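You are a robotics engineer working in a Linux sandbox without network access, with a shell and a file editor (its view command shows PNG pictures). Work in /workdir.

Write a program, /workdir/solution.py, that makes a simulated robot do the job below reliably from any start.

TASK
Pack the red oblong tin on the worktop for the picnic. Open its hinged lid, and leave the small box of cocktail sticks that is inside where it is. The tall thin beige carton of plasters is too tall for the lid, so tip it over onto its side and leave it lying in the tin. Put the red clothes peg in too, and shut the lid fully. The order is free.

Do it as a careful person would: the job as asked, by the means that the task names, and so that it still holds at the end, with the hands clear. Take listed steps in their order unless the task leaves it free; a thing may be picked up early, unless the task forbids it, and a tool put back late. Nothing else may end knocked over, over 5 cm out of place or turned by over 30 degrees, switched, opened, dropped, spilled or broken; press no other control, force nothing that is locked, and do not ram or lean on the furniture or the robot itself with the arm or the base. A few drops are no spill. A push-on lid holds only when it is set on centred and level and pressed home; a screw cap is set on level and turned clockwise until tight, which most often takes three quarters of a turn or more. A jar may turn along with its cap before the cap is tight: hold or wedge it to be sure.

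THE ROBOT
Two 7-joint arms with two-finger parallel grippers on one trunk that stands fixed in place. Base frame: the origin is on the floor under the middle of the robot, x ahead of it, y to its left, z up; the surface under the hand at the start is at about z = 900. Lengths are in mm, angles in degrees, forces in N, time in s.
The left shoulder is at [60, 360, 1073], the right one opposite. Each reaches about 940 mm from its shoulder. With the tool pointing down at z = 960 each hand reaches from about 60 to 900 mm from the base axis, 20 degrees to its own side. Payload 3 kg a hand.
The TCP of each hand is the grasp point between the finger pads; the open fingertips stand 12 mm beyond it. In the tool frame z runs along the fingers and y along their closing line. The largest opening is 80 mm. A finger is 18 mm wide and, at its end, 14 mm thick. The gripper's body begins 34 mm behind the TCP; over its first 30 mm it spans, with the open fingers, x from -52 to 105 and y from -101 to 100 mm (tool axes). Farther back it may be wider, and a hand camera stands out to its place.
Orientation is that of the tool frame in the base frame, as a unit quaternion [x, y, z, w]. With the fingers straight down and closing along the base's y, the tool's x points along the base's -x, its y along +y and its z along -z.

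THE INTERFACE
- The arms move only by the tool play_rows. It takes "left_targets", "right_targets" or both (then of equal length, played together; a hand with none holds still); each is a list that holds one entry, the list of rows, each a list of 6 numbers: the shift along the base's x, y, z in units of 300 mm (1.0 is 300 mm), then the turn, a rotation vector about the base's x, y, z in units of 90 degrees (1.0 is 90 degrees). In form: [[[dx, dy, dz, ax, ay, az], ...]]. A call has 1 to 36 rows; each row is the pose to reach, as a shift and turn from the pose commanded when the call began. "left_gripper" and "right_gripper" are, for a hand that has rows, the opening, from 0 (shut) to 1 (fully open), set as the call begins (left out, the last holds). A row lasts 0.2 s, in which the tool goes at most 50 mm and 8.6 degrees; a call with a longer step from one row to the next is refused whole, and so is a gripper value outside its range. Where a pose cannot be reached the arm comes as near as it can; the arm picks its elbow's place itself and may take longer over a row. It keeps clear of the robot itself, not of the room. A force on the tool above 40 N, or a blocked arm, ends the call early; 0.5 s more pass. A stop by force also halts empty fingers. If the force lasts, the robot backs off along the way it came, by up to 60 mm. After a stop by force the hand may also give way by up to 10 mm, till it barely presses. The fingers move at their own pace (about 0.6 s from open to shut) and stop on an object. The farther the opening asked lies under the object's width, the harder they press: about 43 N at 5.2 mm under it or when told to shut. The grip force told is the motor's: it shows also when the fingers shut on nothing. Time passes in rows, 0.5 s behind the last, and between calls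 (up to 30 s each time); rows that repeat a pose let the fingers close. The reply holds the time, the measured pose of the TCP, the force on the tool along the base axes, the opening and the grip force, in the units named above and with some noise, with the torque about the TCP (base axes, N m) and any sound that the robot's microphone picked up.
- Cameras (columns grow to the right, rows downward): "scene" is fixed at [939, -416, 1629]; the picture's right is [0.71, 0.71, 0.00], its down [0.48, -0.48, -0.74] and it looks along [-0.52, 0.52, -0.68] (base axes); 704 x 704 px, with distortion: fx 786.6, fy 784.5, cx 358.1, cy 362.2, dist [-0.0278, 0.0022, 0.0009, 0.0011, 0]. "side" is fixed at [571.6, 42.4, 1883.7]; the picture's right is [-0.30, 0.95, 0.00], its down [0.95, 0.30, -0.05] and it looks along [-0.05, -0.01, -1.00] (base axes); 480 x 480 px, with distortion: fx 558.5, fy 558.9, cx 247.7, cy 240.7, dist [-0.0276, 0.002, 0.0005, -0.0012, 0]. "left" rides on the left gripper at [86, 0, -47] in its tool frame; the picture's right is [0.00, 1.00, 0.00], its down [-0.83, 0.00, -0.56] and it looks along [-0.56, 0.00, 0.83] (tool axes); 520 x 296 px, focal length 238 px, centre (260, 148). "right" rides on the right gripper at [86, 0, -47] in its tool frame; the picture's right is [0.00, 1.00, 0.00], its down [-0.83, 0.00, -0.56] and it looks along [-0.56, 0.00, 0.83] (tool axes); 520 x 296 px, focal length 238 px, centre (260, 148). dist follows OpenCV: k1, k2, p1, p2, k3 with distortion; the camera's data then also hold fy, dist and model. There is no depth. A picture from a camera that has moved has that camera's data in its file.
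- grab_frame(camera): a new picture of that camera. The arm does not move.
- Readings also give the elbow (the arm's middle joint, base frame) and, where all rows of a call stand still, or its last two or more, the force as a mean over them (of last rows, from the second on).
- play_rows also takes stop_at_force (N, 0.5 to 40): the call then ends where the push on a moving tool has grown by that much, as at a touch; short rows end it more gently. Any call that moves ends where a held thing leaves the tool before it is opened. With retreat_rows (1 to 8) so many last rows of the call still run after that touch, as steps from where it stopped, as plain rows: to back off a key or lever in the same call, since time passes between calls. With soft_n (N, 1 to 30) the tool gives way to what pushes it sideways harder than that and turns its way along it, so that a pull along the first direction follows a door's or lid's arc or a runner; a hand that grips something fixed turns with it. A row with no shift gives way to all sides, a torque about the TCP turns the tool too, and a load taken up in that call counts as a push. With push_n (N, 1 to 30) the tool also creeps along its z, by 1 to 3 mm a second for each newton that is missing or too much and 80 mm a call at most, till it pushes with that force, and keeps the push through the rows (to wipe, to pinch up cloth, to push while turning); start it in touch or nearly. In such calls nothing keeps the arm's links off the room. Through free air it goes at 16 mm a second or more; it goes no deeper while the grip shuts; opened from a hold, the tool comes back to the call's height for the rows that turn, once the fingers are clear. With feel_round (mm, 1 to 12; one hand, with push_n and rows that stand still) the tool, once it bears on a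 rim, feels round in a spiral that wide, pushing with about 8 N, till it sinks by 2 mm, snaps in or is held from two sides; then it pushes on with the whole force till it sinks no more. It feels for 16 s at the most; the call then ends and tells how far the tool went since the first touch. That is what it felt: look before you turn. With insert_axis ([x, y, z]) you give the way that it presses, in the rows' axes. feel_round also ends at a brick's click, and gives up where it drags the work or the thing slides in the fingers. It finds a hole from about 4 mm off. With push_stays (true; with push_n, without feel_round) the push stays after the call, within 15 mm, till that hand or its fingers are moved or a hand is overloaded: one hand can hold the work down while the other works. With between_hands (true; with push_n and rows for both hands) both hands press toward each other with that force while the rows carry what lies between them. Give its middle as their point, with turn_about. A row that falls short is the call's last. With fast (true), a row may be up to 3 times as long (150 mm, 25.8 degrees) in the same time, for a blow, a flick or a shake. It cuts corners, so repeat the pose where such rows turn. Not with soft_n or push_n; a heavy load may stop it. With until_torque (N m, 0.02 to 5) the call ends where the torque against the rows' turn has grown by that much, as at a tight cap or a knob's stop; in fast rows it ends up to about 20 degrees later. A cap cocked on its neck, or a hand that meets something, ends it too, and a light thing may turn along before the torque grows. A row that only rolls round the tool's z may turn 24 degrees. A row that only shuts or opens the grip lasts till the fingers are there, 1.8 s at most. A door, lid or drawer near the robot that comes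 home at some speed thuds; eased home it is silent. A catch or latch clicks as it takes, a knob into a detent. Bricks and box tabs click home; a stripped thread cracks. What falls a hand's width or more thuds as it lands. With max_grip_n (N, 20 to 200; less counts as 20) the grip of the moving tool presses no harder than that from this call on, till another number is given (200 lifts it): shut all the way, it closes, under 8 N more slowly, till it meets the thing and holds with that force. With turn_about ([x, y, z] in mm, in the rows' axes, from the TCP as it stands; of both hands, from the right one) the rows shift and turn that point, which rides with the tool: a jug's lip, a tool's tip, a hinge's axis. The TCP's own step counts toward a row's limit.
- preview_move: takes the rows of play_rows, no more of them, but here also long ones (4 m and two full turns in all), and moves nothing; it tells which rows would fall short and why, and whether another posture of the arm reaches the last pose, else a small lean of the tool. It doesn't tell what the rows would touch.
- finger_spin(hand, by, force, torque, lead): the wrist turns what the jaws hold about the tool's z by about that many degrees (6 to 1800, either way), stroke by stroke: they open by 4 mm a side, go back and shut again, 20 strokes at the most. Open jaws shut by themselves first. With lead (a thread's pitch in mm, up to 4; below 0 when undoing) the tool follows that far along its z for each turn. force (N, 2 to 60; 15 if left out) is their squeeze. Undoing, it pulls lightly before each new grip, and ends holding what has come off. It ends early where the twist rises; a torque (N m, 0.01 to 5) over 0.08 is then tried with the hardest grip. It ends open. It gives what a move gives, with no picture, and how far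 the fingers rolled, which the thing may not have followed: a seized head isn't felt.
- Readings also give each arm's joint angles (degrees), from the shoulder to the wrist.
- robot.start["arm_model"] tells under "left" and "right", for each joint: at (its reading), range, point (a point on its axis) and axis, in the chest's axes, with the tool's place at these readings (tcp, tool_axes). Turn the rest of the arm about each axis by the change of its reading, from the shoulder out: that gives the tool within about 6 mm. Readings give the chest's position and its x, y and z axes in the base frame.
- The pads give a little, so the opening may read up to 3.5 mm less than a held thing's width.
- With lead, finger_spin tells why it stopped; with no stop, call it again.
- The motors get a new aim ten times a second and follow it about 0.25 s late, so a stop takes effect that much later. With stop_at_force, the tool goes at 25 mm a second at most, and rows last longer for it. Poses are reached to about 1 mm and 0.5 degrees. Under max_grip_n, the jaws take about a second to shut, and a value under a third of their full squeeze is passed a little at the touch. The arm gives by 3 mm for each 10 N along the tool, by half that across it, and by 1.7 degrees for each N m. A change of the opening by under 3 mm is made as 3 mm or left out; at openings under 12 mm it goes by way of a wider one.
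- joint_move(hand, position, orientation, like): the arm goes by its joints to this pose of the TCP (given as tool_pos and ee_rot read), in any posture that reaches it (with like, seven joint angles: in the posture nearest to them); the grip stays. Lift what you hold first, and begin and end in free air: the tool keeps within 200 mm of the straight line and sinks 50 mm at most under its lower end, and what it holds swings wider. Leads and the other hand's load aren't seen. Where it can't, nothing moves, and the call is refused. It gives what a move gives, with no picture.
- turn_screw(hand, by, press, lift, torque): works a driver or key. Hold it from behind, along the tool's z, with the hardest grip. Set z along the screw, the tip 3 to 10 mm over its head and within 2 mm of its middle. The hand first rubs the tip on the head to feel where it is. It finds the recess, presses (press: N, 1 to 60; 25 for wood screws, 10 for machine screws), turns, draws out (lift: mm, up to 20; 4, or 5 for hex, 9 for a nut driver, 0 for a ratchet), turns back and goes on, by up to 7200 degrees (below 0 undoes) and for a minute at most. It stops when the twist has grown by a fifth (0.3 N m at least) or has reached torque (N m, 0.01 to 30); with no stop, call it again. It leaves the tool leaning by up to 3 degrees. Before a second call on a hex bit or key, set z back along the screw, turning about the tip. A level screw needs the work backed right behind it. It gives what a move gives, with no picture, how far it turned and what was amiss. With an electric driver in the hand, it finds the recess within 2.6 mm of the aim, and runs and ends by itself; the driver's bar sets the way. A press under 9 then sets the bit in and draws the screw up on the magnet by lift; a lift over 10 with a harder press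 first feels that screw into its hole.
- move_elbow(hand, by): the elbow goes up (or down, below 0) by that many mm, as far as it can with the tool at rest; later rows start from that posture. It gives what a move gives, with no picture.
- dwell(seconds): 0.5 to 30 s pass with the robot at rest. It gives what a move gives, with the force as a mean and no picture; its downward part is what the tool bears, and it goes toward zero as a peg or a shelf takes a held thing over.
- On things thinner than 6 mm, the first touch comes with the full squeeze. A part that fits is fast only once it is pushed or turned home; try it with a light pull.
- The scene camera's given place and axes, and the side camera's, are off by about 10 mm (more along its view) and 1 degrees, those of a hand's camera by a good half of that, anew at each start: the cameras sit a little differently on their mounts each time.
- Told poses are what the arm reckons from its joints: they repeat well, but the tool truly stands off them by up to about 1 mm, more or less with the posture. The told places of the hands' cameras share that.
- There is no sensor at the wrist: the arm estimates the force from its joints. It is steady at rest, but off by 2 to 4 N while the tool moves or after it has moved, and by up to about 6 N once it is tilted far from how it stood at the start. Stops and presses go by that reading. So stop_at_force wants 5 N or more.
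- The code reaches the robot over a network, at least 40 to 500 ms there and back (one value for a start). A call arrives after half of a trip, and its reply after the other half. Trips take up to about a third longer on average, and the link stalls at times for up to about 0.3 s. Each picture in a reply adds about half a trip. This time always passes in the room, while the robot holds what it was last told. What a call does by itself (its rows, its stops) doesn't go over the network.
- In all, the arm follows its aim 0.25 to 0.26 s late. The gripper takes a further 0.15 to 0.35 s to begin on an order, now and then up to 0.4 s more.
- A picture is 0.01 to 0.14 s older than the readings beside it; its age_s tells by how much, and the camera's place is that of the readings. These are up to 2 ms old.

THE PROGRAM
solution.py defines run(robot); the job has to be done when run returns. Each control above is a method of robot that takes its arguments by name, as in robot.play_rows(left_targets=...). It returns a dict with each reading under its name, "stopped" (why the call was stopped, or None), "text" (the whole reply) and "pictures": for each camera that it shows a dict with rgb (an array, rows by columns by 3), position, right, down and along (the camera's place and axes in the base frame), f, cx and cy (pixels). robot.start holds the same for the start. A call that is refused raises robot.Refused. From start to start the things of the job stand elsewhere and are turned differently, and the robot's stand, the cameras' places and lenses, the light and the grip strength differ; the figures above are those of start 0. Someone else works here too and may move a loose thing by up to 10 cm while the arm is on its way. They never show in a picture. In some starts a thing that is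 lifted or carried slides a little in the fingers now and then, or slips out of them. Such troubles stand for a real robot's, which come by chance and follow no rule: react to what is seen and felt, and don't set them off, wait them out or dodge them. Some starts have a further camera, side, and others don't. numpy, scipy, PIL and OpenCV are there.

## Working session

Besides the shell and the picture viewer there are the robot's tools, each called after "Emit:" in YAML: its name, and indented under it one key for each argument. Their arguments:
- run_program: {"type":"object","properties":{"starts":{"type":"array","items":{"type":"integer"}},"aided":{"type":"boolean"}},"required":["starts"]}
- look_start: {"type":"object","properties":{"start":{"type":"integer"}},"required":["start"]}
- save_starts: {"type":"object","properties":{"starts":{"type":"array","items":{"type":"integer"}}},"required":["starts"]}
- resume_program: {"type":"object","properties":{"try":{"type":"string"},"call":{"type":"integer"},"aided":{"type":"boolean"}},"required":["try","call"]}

Start 0 reads:
time_s: 0.0
left_tool_pos: [474.6, 99.7, 1336.8]
left_ee_rot: [0.0, 1.0, 0.0, 0.0]
left_contact_force: [0.0, 0.0, 0.0]
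left_wrist_torque: [0.0, 0.0, 0.0]
left_width: 79.9
left_grip_force: 0.0
left_joint angles: [24.4, -8.2, 6.9, 88.3, 1.0, 99.8, 31.3]
left_elbow: [89.1, 336.1, 1397.0]
right_tool_pos: [595.9, -268.7, 1255.9]
right_ee_rot: [0.0, 1.0, 0.0, 0.0]
right_contact_force: [0.0, 0.0, 0.0]
right_wrist_torque: [0.0, 0.0, 0.0]
right_width: 79.9
right_grip_force: 0.1
right_joint angles: [5.7, -2.4, 3.8, 94.1, 0.2, 88.3, 9.5]
right_elbow: [128.1, -348.0, 1392.0]
chest position: [-0.2, -0.0, 1073.0]
chest axes: [[1.0, 0.0, 0.0], [0.0, 1.0, 0.0], [0.0, 0.0, 1.0]]
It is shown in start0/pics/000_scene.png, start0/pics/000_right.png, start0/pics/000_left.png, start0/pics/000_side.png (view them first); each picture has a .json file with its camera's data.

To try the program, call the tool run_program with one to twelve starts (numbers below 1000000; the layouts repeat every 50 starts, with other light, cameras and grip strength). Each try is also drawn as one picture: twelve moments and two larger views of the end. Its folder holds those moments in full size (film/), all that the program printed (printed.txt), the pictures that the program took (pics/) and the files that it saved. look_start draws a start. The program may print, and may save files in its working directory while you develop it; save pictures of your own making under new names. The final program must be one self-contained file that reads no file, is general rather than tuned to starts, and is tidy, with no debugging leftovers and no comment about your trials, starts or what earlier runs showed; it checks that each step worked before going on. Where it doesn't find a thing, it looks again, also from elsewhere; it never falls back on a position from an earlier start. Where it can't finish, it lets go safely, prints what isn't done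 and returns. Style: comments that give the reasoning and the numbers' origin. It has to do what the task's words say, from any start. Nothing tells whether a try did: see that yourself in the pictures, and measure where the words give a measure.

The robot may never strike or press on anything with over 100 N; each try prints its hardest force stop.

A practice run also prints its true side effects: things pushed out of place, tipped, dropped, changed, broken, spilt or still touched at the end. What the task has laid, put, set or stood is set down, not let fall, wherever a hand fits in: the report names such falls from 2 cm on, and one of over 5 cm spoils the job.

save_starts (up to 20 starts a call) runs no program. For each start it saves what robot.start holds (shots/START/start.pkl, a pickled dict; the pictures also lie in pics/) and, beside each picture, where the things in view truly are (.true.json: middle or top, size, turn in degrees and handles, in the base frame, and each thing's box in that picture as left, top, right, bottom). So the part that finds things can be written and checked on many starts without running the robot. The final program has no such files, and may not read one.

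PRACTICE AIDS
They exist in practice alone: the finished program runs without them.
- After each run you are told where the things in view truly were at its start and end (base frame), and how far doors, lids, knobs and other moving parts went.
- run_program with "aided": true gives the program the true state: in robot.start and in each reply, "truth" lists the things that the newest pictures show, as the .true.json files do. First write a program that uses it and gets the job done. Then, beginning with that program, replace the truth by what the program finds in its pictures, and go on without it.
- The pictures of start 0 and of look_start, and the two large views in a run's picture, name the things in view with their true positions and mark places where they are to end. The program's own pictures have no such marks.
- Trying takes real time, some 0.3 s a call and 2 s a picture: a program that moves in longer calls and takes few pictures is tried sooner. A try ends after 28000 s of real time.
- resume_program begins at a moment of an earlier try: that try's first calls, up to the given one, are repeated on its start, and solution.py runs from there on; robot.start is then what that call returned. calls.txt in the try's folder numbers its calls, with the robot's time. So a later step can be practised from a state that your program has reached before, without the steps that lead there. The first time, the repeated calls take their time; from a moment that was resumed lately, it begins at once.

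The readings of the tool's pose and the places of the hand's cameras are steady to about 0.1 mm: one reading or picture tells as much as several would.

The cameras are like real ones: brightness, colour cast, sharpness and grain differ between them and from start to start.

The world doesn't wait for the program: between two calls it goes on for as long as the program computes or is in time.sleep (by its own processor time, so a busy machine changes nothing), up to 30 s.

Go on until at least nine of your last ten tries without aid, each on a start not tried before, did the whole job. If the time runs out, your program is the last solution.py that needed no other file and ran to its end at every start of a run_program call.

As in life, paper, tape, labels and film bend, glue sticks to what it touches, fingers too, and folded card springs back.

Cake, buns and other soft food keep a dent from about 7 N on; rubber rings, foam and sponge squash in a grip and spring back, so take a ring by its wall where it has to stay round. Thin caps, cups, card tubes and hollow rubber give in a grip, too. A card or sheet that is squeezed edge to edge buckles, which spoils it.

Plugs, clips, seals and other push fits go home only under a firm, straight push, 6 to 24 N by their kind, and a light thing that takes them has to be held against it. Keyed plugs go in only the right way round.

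```bash
cd /workdir; ls -laR . | head -50; cat start0/pics/*.json; nproc; python3 -V; python3 -c "import cv2, scipy, numpy; print(cv2.__version__, scipy.__version__, numpy.__version__)"
```

```text
.:
total 16
drwxr-xr-x  4 agent agent 4096 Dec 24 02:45 .
drwxr-xr-x 22 root  root  4096 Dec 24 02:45 ..
drwxr-xr-x  2 agent agent 4096 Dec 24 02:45 pics
drwxr-xr-x  3 agent agent 4096 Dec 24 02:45 start0

./pics:
total 8
drwxr-xr-x 2 agent agent 4096 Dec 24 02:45 .
drwxr-xr-x 4 agent agent 4096 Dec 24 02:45 ..

./start0:
total 12
drwxr-xr-x 3 agent agent 4096 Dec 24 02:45 .
drwxr-xr-x 4 agent agent 4096 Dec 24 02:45 ..
drwxr-xr-x 2 agent agent 4096 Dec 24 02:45 pics

./start0/pics:
total 1756
drwxr-xr-x 2 agent agent   4096 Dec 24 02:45 .
drwxr-xr-x 3 agent agent   4096 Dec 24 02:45 ..
-rw-r--r-- 1 agent agent    194 Jan  1  1970 000_left.json
-rw-r--r-- 1 agent agent 298049 Jan  1  1970 000_left.png
-rw-r--r-- 1 agent agent    195 Jan  1  1970 000_right.json
-rw-r--r-- 1 agent agent 306620 Jan  1  1970 000_right.png
-rw-r--r-- 1 agent agent    274 Jan  1  1970 000_scene.json
-rw-r--r-- 1 agent agent 745487 Jan  1  1970 000_scene.png
-rw-r--r-- 1 agent agent    270 Jan  1  1970 000_side.json
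-rw-r--r-- 1 agent agent 416463 Jan  1  1970 000_side.png
{"position": [388.8, 99.7, 1384.1], "right": [0.0009, 1.0, -0.0008], "down": [0.8265, -0.0003, 0.5629], "along": [0.5629, -0.0011, -0.8265], "f": 238.4, "cx": 260.0, "cy": 148.0, "age_s": 0.021}{"position": [509.7, -268.9, 1303.6], "right": [0.0002, 1.0, -0.0006], "down": [0.8266, 0.0002, 0.5628], "along": [0.5628, -0.0005, -0.8266], "f": 238.4, "cx": 260.0, "cy": 148.0, "age_s": 0.018}{"position": [939.0, -416.0, 1629.0], "right": [0.7088, 0.7054, 0.0], "down": [0.4763, -0.4785, -0.7377], "along": [-0.5204, 0.5229, -0.6751], "f": 786.6, "cx": 358.1, "cy": 362.2, "fy": 784.5, "dist": [-0.0278, 0.0022, 0.0009, 0.0011, 0], "model": "radial", "age_s": 0.026}{"position": [571.6, 42.4, 1883.7], "right": [-0.2973, 0.9548, 0.0], "down": [0.9537, 0.297, -0.0472], "along": [-0.0451, -0.014, -0.9989], "f": 558.5, "cx": 247.7, "cy": 240.7, "fy": 558.9, "dist": [-0.0276, 0.002, 0.0005, -0.0012, 0], "model": "radial", "age_s": 0.05}2
Python 3.13.15
4.12.0 1.16.1 2.3.5
```

View /workdir/start0/pics/000_scene.png

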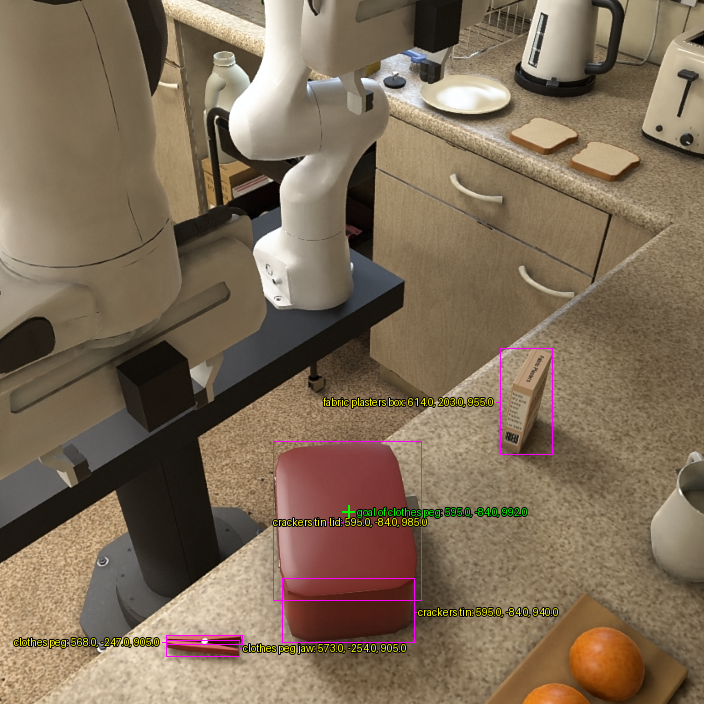

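View /workdir/start0/pics/000_right.png

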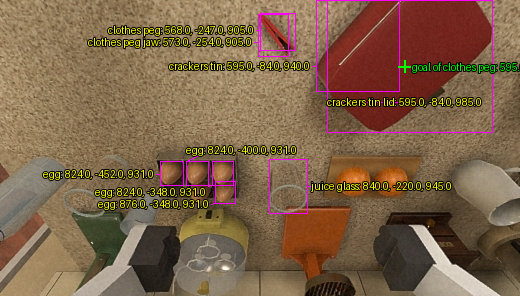

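View /workdir/start0/pics/000_left.png

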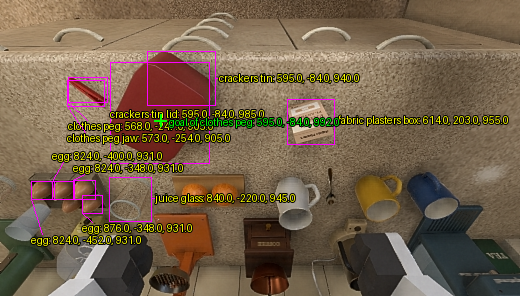

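View /workdir/start0/pics/000_side.png

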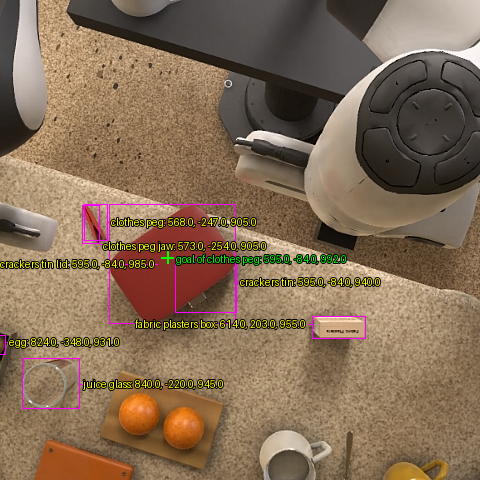

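Emit:
save_starts:
  starts: [0,1,2,3,4,5,6,7,8,9,10,11,12,13,14,15,16,17,18,19]

```text
shots/0: start.pkl, pics/000_scene.true.json, pics/000_right.true.json, pics/000_left.true.json, pics/000_side.true.json
shots/1: start.pkl, pics/000_scene.true.json, pics/000_right.true.json, pics/000_left.true.json, pics/000_side.true.json
shots/2: start.pkl, pics/000_scene.true.json, pics/000_right.true.json, pics/000_left.true.json, pics/000_side.true.json
shots/3: start.pkl, pics/000_scene.true.json, pics/000_right.true.json, pics/000_left.true.json, pics/000_side.true.json
shots/4: start.pkl, pics/000_scene.true.json, pics/000_right.true.json, pics/000_left.true.json, pics/000_side.true.json
shots/5: start.pkl, pics/000_scene.true.json, pics/000_right.true.json, pics/000_left.true.json, pics/000_side.true.json
shots/6: start.pkl, pics/000_scene.true.json, pics/000_right.true.json, pics/000_left.true.json, pics/000_side.true.json
shots/7: start.pkl, pics/000_scene.true.json, pics/000_right.true.json, pics/000_left.true.json, pics/000_side.true.json
shots/8: start.pkl, pics/000_scene.true.json, pics/000_right.true.json, pics/000_left.true.json, pics/000_side.true.json
shots/9: start.pkl, pics/000_scene.true.json, pics/000_right.true.json, pics/000_left.true.json, pics/000_side.true.json
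shots/10: start.pkl, pics/000_scene.true.json, pics/000_right.true.json, pics/000_left.true.json, pics/000_side.true.json
shots/11: start.pkl, pics/000_scene.true.json, pics/000_right.true.json, pics/000_left.true.json, pics/000_side.true.json
shots/12: start.pkl, pics/000_scene.true.json, pics/000_right.true.json, pics/000_left.true.json, pics/000_side.true.json
shots/13: start.pkl, pics/000_scene.true.json, pics/000_right.true.json, pics/000_left.true.json, pics/000_side.true.json
shots/14: start.pkl, pics/000_scene.true.json, pics/000_right.true.json, pics/000_left.true.json, pics/000_side.true.json
shots/15: start.pkl, pics/000_scene.true.json, pics/000_right.true.json, pics/000_left.true.json, pics/000_side.true.json
shots/16: start.pkl, pics/000_scene.true.json, pics/000_right.true.json, pics/000_left.true.json, pics/000_side.true.json
shots/17: start.pkl, pics/000_scene.true.json, pics/000_right.true.json, pics/000_left.true.json, pics/000_side.true.json
shots/18: start.pkl, pics/000_scene.true.json, pics/000_right.true.json, pics/000_left.true.json, pics/000_side.true.json
shots/19: start.pkl, pics/000_scene.true.json, pics/000_right.true.json, pics/000_left.true.json, pics/000_side.true.json
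```

```bash
cd /workdir; ls -R shots/0; cat shots/0/pics/000_scene.true.json; echo; python3 -c "
import pickle
s=pickle.load(open('shots/0/start.pkl','rb'))
for k,v in s.items():
    if k=='pictures':
        for c,p in v.items(): print(c,{a:(b if a!='rgb' else b.shape) for a,b in p.items()})
    else: print(k,repr(v))
"
```

```text
shots/0:
pics
start.pkl

shots/0/pics:
000_left.json
000_left.png
000_left.true.json
000_right.json
000_right.png
000_right.true.json
000_scene.json
000_scene.png
000_scene.true.json
000_side.json
000_side.png
000_side.true.json
{"time_s": 0.0, "things": [{"name": "crackers tin lid", "centre": [595.0, -84.0, 985.0], "handles": [[639.0, -27.0, 984.0]], "moves": "turns", "axis": [0.79, -0.62, 0.0], "pivot": [555.0, -135.0, 982.0], "now": -0.0, "shut_open": [0.0, 105.0], "box": [273, 441, 421, 600]}, {"name": "fabric plasters box", "centre": [614.0, 203.0, 955.0], "size": [70.0, 25.0, 110.0], "yaw": -73.0, "tilt": 0, "foot_top_z": [900.0, 1010.0], "box": [500, 348, 552, 454]}, {"name": "clothes peg", "centre": [568.0, -247.0, 905.0], "size": [72.0, 8.0, 11.0], "yaw": 43.0, "tilt": 0, "foot_top_z": [900.0, 911.0], "box": [166, 635, 242, 644]}, {"name": "crackers tin", "centre": [595.0, -84.0, 940.0], "size": [180.0, 130.0, 80.0], "yaw": 142.0, "tilt": 0, "foot_top_z": [900.0, 980.0], "box": [282, 578, 414, 642]}, {"name": "clothes peg jaw", "centre": [573.0, -254.0, 905.0], "moves": "turns", "axis": [0.0, 0.0, 1.0], "pivot": [572.0, -249.0, 900.0], "now": -0.0, "shut_open": [0.0, 17.0], "box": [166, 640, 239, 656]}, {"name": "egg", "centre": [824.0, -348.0, 931.0], "size": [43.0, 43.0, 56.0], "yaw": 0.0, "tilt": 0, "foot_top_z": [903.0, 959.0]}, {"name": "juice glass", "centre": [840.0, -220.0, 945.0], "size": [70.0, 67.0, 90.0], "yaw": 0.0, "tilt":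 0, "foot_top_z": [900.0, 990.0]}, {"name": "egg", "centre": [824.0, -400.0, 931.0], "size": [43.0, 43.0, 56.0], "yaw": 0.0, "tilt": 0, "foot_top_z": [903.0, 959.0]}, {"name": "egg", "centre": [876.0, -348.0, 931.0], "size": [43.0, 43.0, 56.0], "yaw": 0.0, "tilt": 0, "foot_top_z": [903.0, 959.0]}, {"name": "egg", "centre": [824.0, -452.0, 931.0], "size": [43.0, 43.0, 56.0], "yaw": 0.0, "tilt": 0, "foot_top_z": [903.0, 959.0]}]}
stopped None
text 'time_s: 0.0\nleft_tool_pos: [474.6, 99.7, 1336.8]\nleft_ee_rot: [0.0, 1.0, 0.0, 0.0]\nleft_contact_force: [0.0, 0.0, 0.0]\nleft_wrist_torque: [0.0, 0.0, 0.0]\nleft_width: 79.9\nleft_grip_force: 0.0\nleft_joint angles: [24.4, -8.2, 6.9, 88.3, 1.0, 99.8, 31.3]\nleft_elbow: [89.1, 336.1, 1397.0]\nright_tool_pos: [595.9, -268.7, 1255.9]\nright_ee_rot: [0.0, 1.0, 0.0, 0.0]\nright_contact_force: [0.0, 0.0, 0.0]\nright_wrist_torque: [0.0, 0.0, 0.0]\nright_width: 79.9\nright_grip_force: 0.1\nright_joint angles: [5.7, -2.4, 3.8, 94.1, 0.2, 88.3, 9.5]\nright_elbow: [128.1, -348.0, 1392.0]\nchest position: [-0.2, -0.0, 1073.0]\nchest axes: [[1.0, 0.0, 0.0], [0.0, 1.0, 0.0], [0.0, 0.0, 1.0]]'
time_s 0.0
left_tool_pos [474.6, 99.7, 1336.8]
left_ee_rot [0.0, 1.0, 0.0, 0.0]
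left_contact_force [0.0, 0.0, 0.0]
left_wrist_torque [0.0, 0.0, 0.0]
left_width 79.9
left_grip_force 0.0
left_joint angles [24.4, -8.2, 6.9, 88.3, 1.0, 99.8, 31.3]
left_elbow [89.1, 336.1, 1397.0]
right_tool_pos [595.9, -268.7, 1255.9]
right_ee_rot [0.0, 1.0, 0.0, 0.0]
right_contact_force [0.0, 0.0, 0.0]
right_wrist_torque [0.0, 0.0, 0.0]
right_width 79.9
right_grip_force 0.1
right_joint angles [5.7, -2.4, 3.8, 94.1, 0.2, 88.3, 9.5]
right_elbow [128.1, -348.0, 1392.0]
chest position [-0.2, -0.0, 1073.0]
chest axes [[1.0, 0.0, 0.0], [0.0, 1.0, 0.0], [0.0, 0.0, 1.0]]
scene {'position': array([ 939., -416., 1629.]), 'right': array([0.7088, 0.7054, 0.    ]), 'down': array([ 0.4763, -0.4785, -0.7377]), 'along': array([-0.5204,  0.5229, -0.6751]), 'f': 786.6, 'cx': 358.1, 'cy': 362.2, 'fy': 784.5, 'dist': array([-0.0278,  0.0022,  0.0009,  0.0011,  0.    ]), 'model': 'radial', 'age_s': 0.026, 'rgb': (704, 704, 3)}
right {'position': array([ 509.7, -268.9, 1303.6]), 'right': array([ 2.e-04,  1.e+00, -6.e-04]), 'down': array([8.266e-01, 2.000e-04, 5.628e-01]), 'along': array([ 5.628e-01, -5.000e-04, -8.266e-01]), 'f': 238.4, 'cx': 260.0, 'cy': 148.0, 'age_s': 0.018, 'rgb': (296, 520, 3)}
left {'position': array([ 388.8,   99.7, 1384.1]), 'right': array([ 9.e-04,  1.e+00, -8.e-04]), 'down': array([ 8.265e-01, -3.000e-04,  5.629e-01]), 'along': array([ 0.5629, -0.0011, -0.8265]), 'f': 238.4, 'cx': 260.0, 'cy': 148.0, 'age_s': 0.021, 'rgb': (296, 520, 3)}
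side {'position': array([ 571.6,   42.4, 1883.7]), 'right': array([-0.2973,  0.9548,  0.    ]), 'down': array([ 0.9537,  0.297 , -0.0472]), 'along': array([-0.0451, -0.014 , -0.9989]), 'f': 558.5, 'cx': 247.7, 'cy': 240.7, 'fy': 558.9, 'dist': array([-0.0276,  0.002 ,  0.0005, -0.0012,  0.    ]), 'model': 'radial', 'age_s': 0.05, 'rgb': (480, 480, 3)}
arm_model {'left': {'at': [24.36, -8.15, 6.86, 88.31, 1.0, 99.78, 31.3], 'range': [[-164.0, 164.0], [-99.0, 99.0], [-164.0, 164.0], [6.0, 174.0], [-164.0, 164.0], [-33.0, 179.0], [-209.0, 119.0]], 'point': [[60.0, 360.0, 0.0], [60.0, 360.0, 0.0], [19.2, 378.5, 312.8], [89.0, 336.1, 324.4], [399.5, 145.4, 471.0], [399.5, 145.4, 471.0], [474.7, 99.6, 364.0]], 'axis': [[0.0, 0.0, -1.0], [0.4124, 0.911, 0.0], [0.1292, -0.0585, -0.9899], [0.5173, 0.8557, 0.0169], [-0.8418, 0.5123, -0.1699], [0.5199, 0.8542, -0.0002], [0.0001, 0.0002, 1.0]], 'slides': [False, False, False, False, False, False, False], 'tcp': [474.7, 99.6, 264.0], 'tool_axes': [[-1.0, 0.0005, 0.0001], [0.0005, 1.0, -0.0002], [-0.0001, -0.0002, -1.0]]}, 'right': {'at': [5.73, -2.39, 3.81, 94.13, 0.16, 88.27, 9.53], 'range': [[-164.0, 164.0], [-99.0, 99.0], [-164.0, 164.0], [6.0, 174.0], [-164.0, 164.0], [-33.0, 179.0], [-209.0, 119.0]], 'point': [[60.0, -360.0, 0.0], [60.0, -360.0, 0.0], [46.9, -361.3, 315.7], [128.2, -347.6, 319.2], [509.1, -283.4, 389.9], [509.1, -283.4, 389.9], [595.9, -268.8, 282.9]], 'axis': [[0.0, 0.0, 1.0], [-0.0999, 0.995, 0.0], [-0.0415, -0.0042, 0.9991], [-0.1658, 0.9862, -0.0028], [0.9857, 0.1657, -0.0305], [-0.1657, 0.9862, 0.0001], [-0.0003, 0.0, -1.0]], 'slides': [False, False, False, False, False, False, False], 'tcp': [595.8, -268.8, 182.9], 'tool_axes': [[-1.0, -0.0001, 0.0003], [-0.0001, 1.0, 0.0], [-0.0003, 0.0, -1.0]]}}
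```

Emit:
save_starts:
  starts: [20,21,22,23,24,25,26,27,28,29,30,31,32,33,34,35,36,37,38,39]

```text
shots/20: start.pkl, pics/000_scene.true.json, pics/000_right.true.json, pics/000_left.true.json, pics/000_side.true.json
shots/21: start.pkl, pics/000_scene.true.json, pics/000_right.true.json, pics/000_left.true.json, pics/000_side.true.json
shots/22: start.pkl, pics/000_scene.true.json, pics/000_right.true.json, pics/000_left.true.json, pics/000_side.true.json
shots/23: start.pkl, pics/000_scene.true.json, pics/000_right.true.json, pics/000_left.true.json, pics/000_side.true.json
shots/24: start.pkl, pics/000_scene.true.json, pics/000_right.true.json, pics/000_left.true.json, pics/000_side.true.json
shots/25: start.pkl, pics/000_scene.true.json, pics/000_right.true.json, pics/000_left.true.json, pics/000_side.true.json
shots/26: start.pkl, pics/000_scene.true.json, pics/000_right.true.json, pics/000_left.true.json, pics/000_side.true.json
shots/27: start.pkl, pics/000_scene.true.json, pics/000_right.true.json, pics/000_left.true.json, pics/000_side.true.json
shots/28: start.pkl, pics/000_scene.true.json, pics/000_right.true.json, pics/000_left.true.json, pics/000_side.true.json
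shots/29: start.pkl, pics/000_scene.true.json, pics/000_right.true.json, pics/000_left.true.json, pics/000_side.true.json
shots/30: start.pkl, pics/000_scene.true.json, pics/000_right.true.json, pics/000_left.true.json, pics/000_side.true.json
shots/31: start.pkl, pics/000_scene.true.json, pics/000_right.true.json, pics/000_left.true.json, pics/000_side.true.json
shots/32: start.pkl, pics/000_scene.true.json, pics/000_right.true.json, pics/000_left.true.json, pics/000_side.true.json
shots/33: start.pkl, pics/000_scene.true.json, pics/000_right.true.json, pics/000_left.true.json, pics/000_side.true.json
shots/34: start.pkl, pics/000_scene.true.json, pics/000_right.true.json, pics/000_left.true.json, pics/000_side.true.json
shots/35: start.pkl, pics/000_scene.true.json, pics/000_right.true.json, pics/000_left.true.json, pics/000_side.true.json
shots/36: start.pkl, pics/000_scene.true.json, pics/000_right.true.json, pics/000_left.true.json, pics/000_side.true.json
shots/37: start.pkl, pics/000_scene.true.json, pics/000_right.true.json, pics/000_left.true.json, pics/000_side.true.json
shots/38: start.pkl, pics/000_scene.true.json, pics/000_right.true.json, pics/000_left.true.json, pics/000_side.true.json
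shots/39: start.pkl, pics/000_scene.true.json, pics/000_right.true.json, pics/000_left.true.json, pics/000_side.true.json
```

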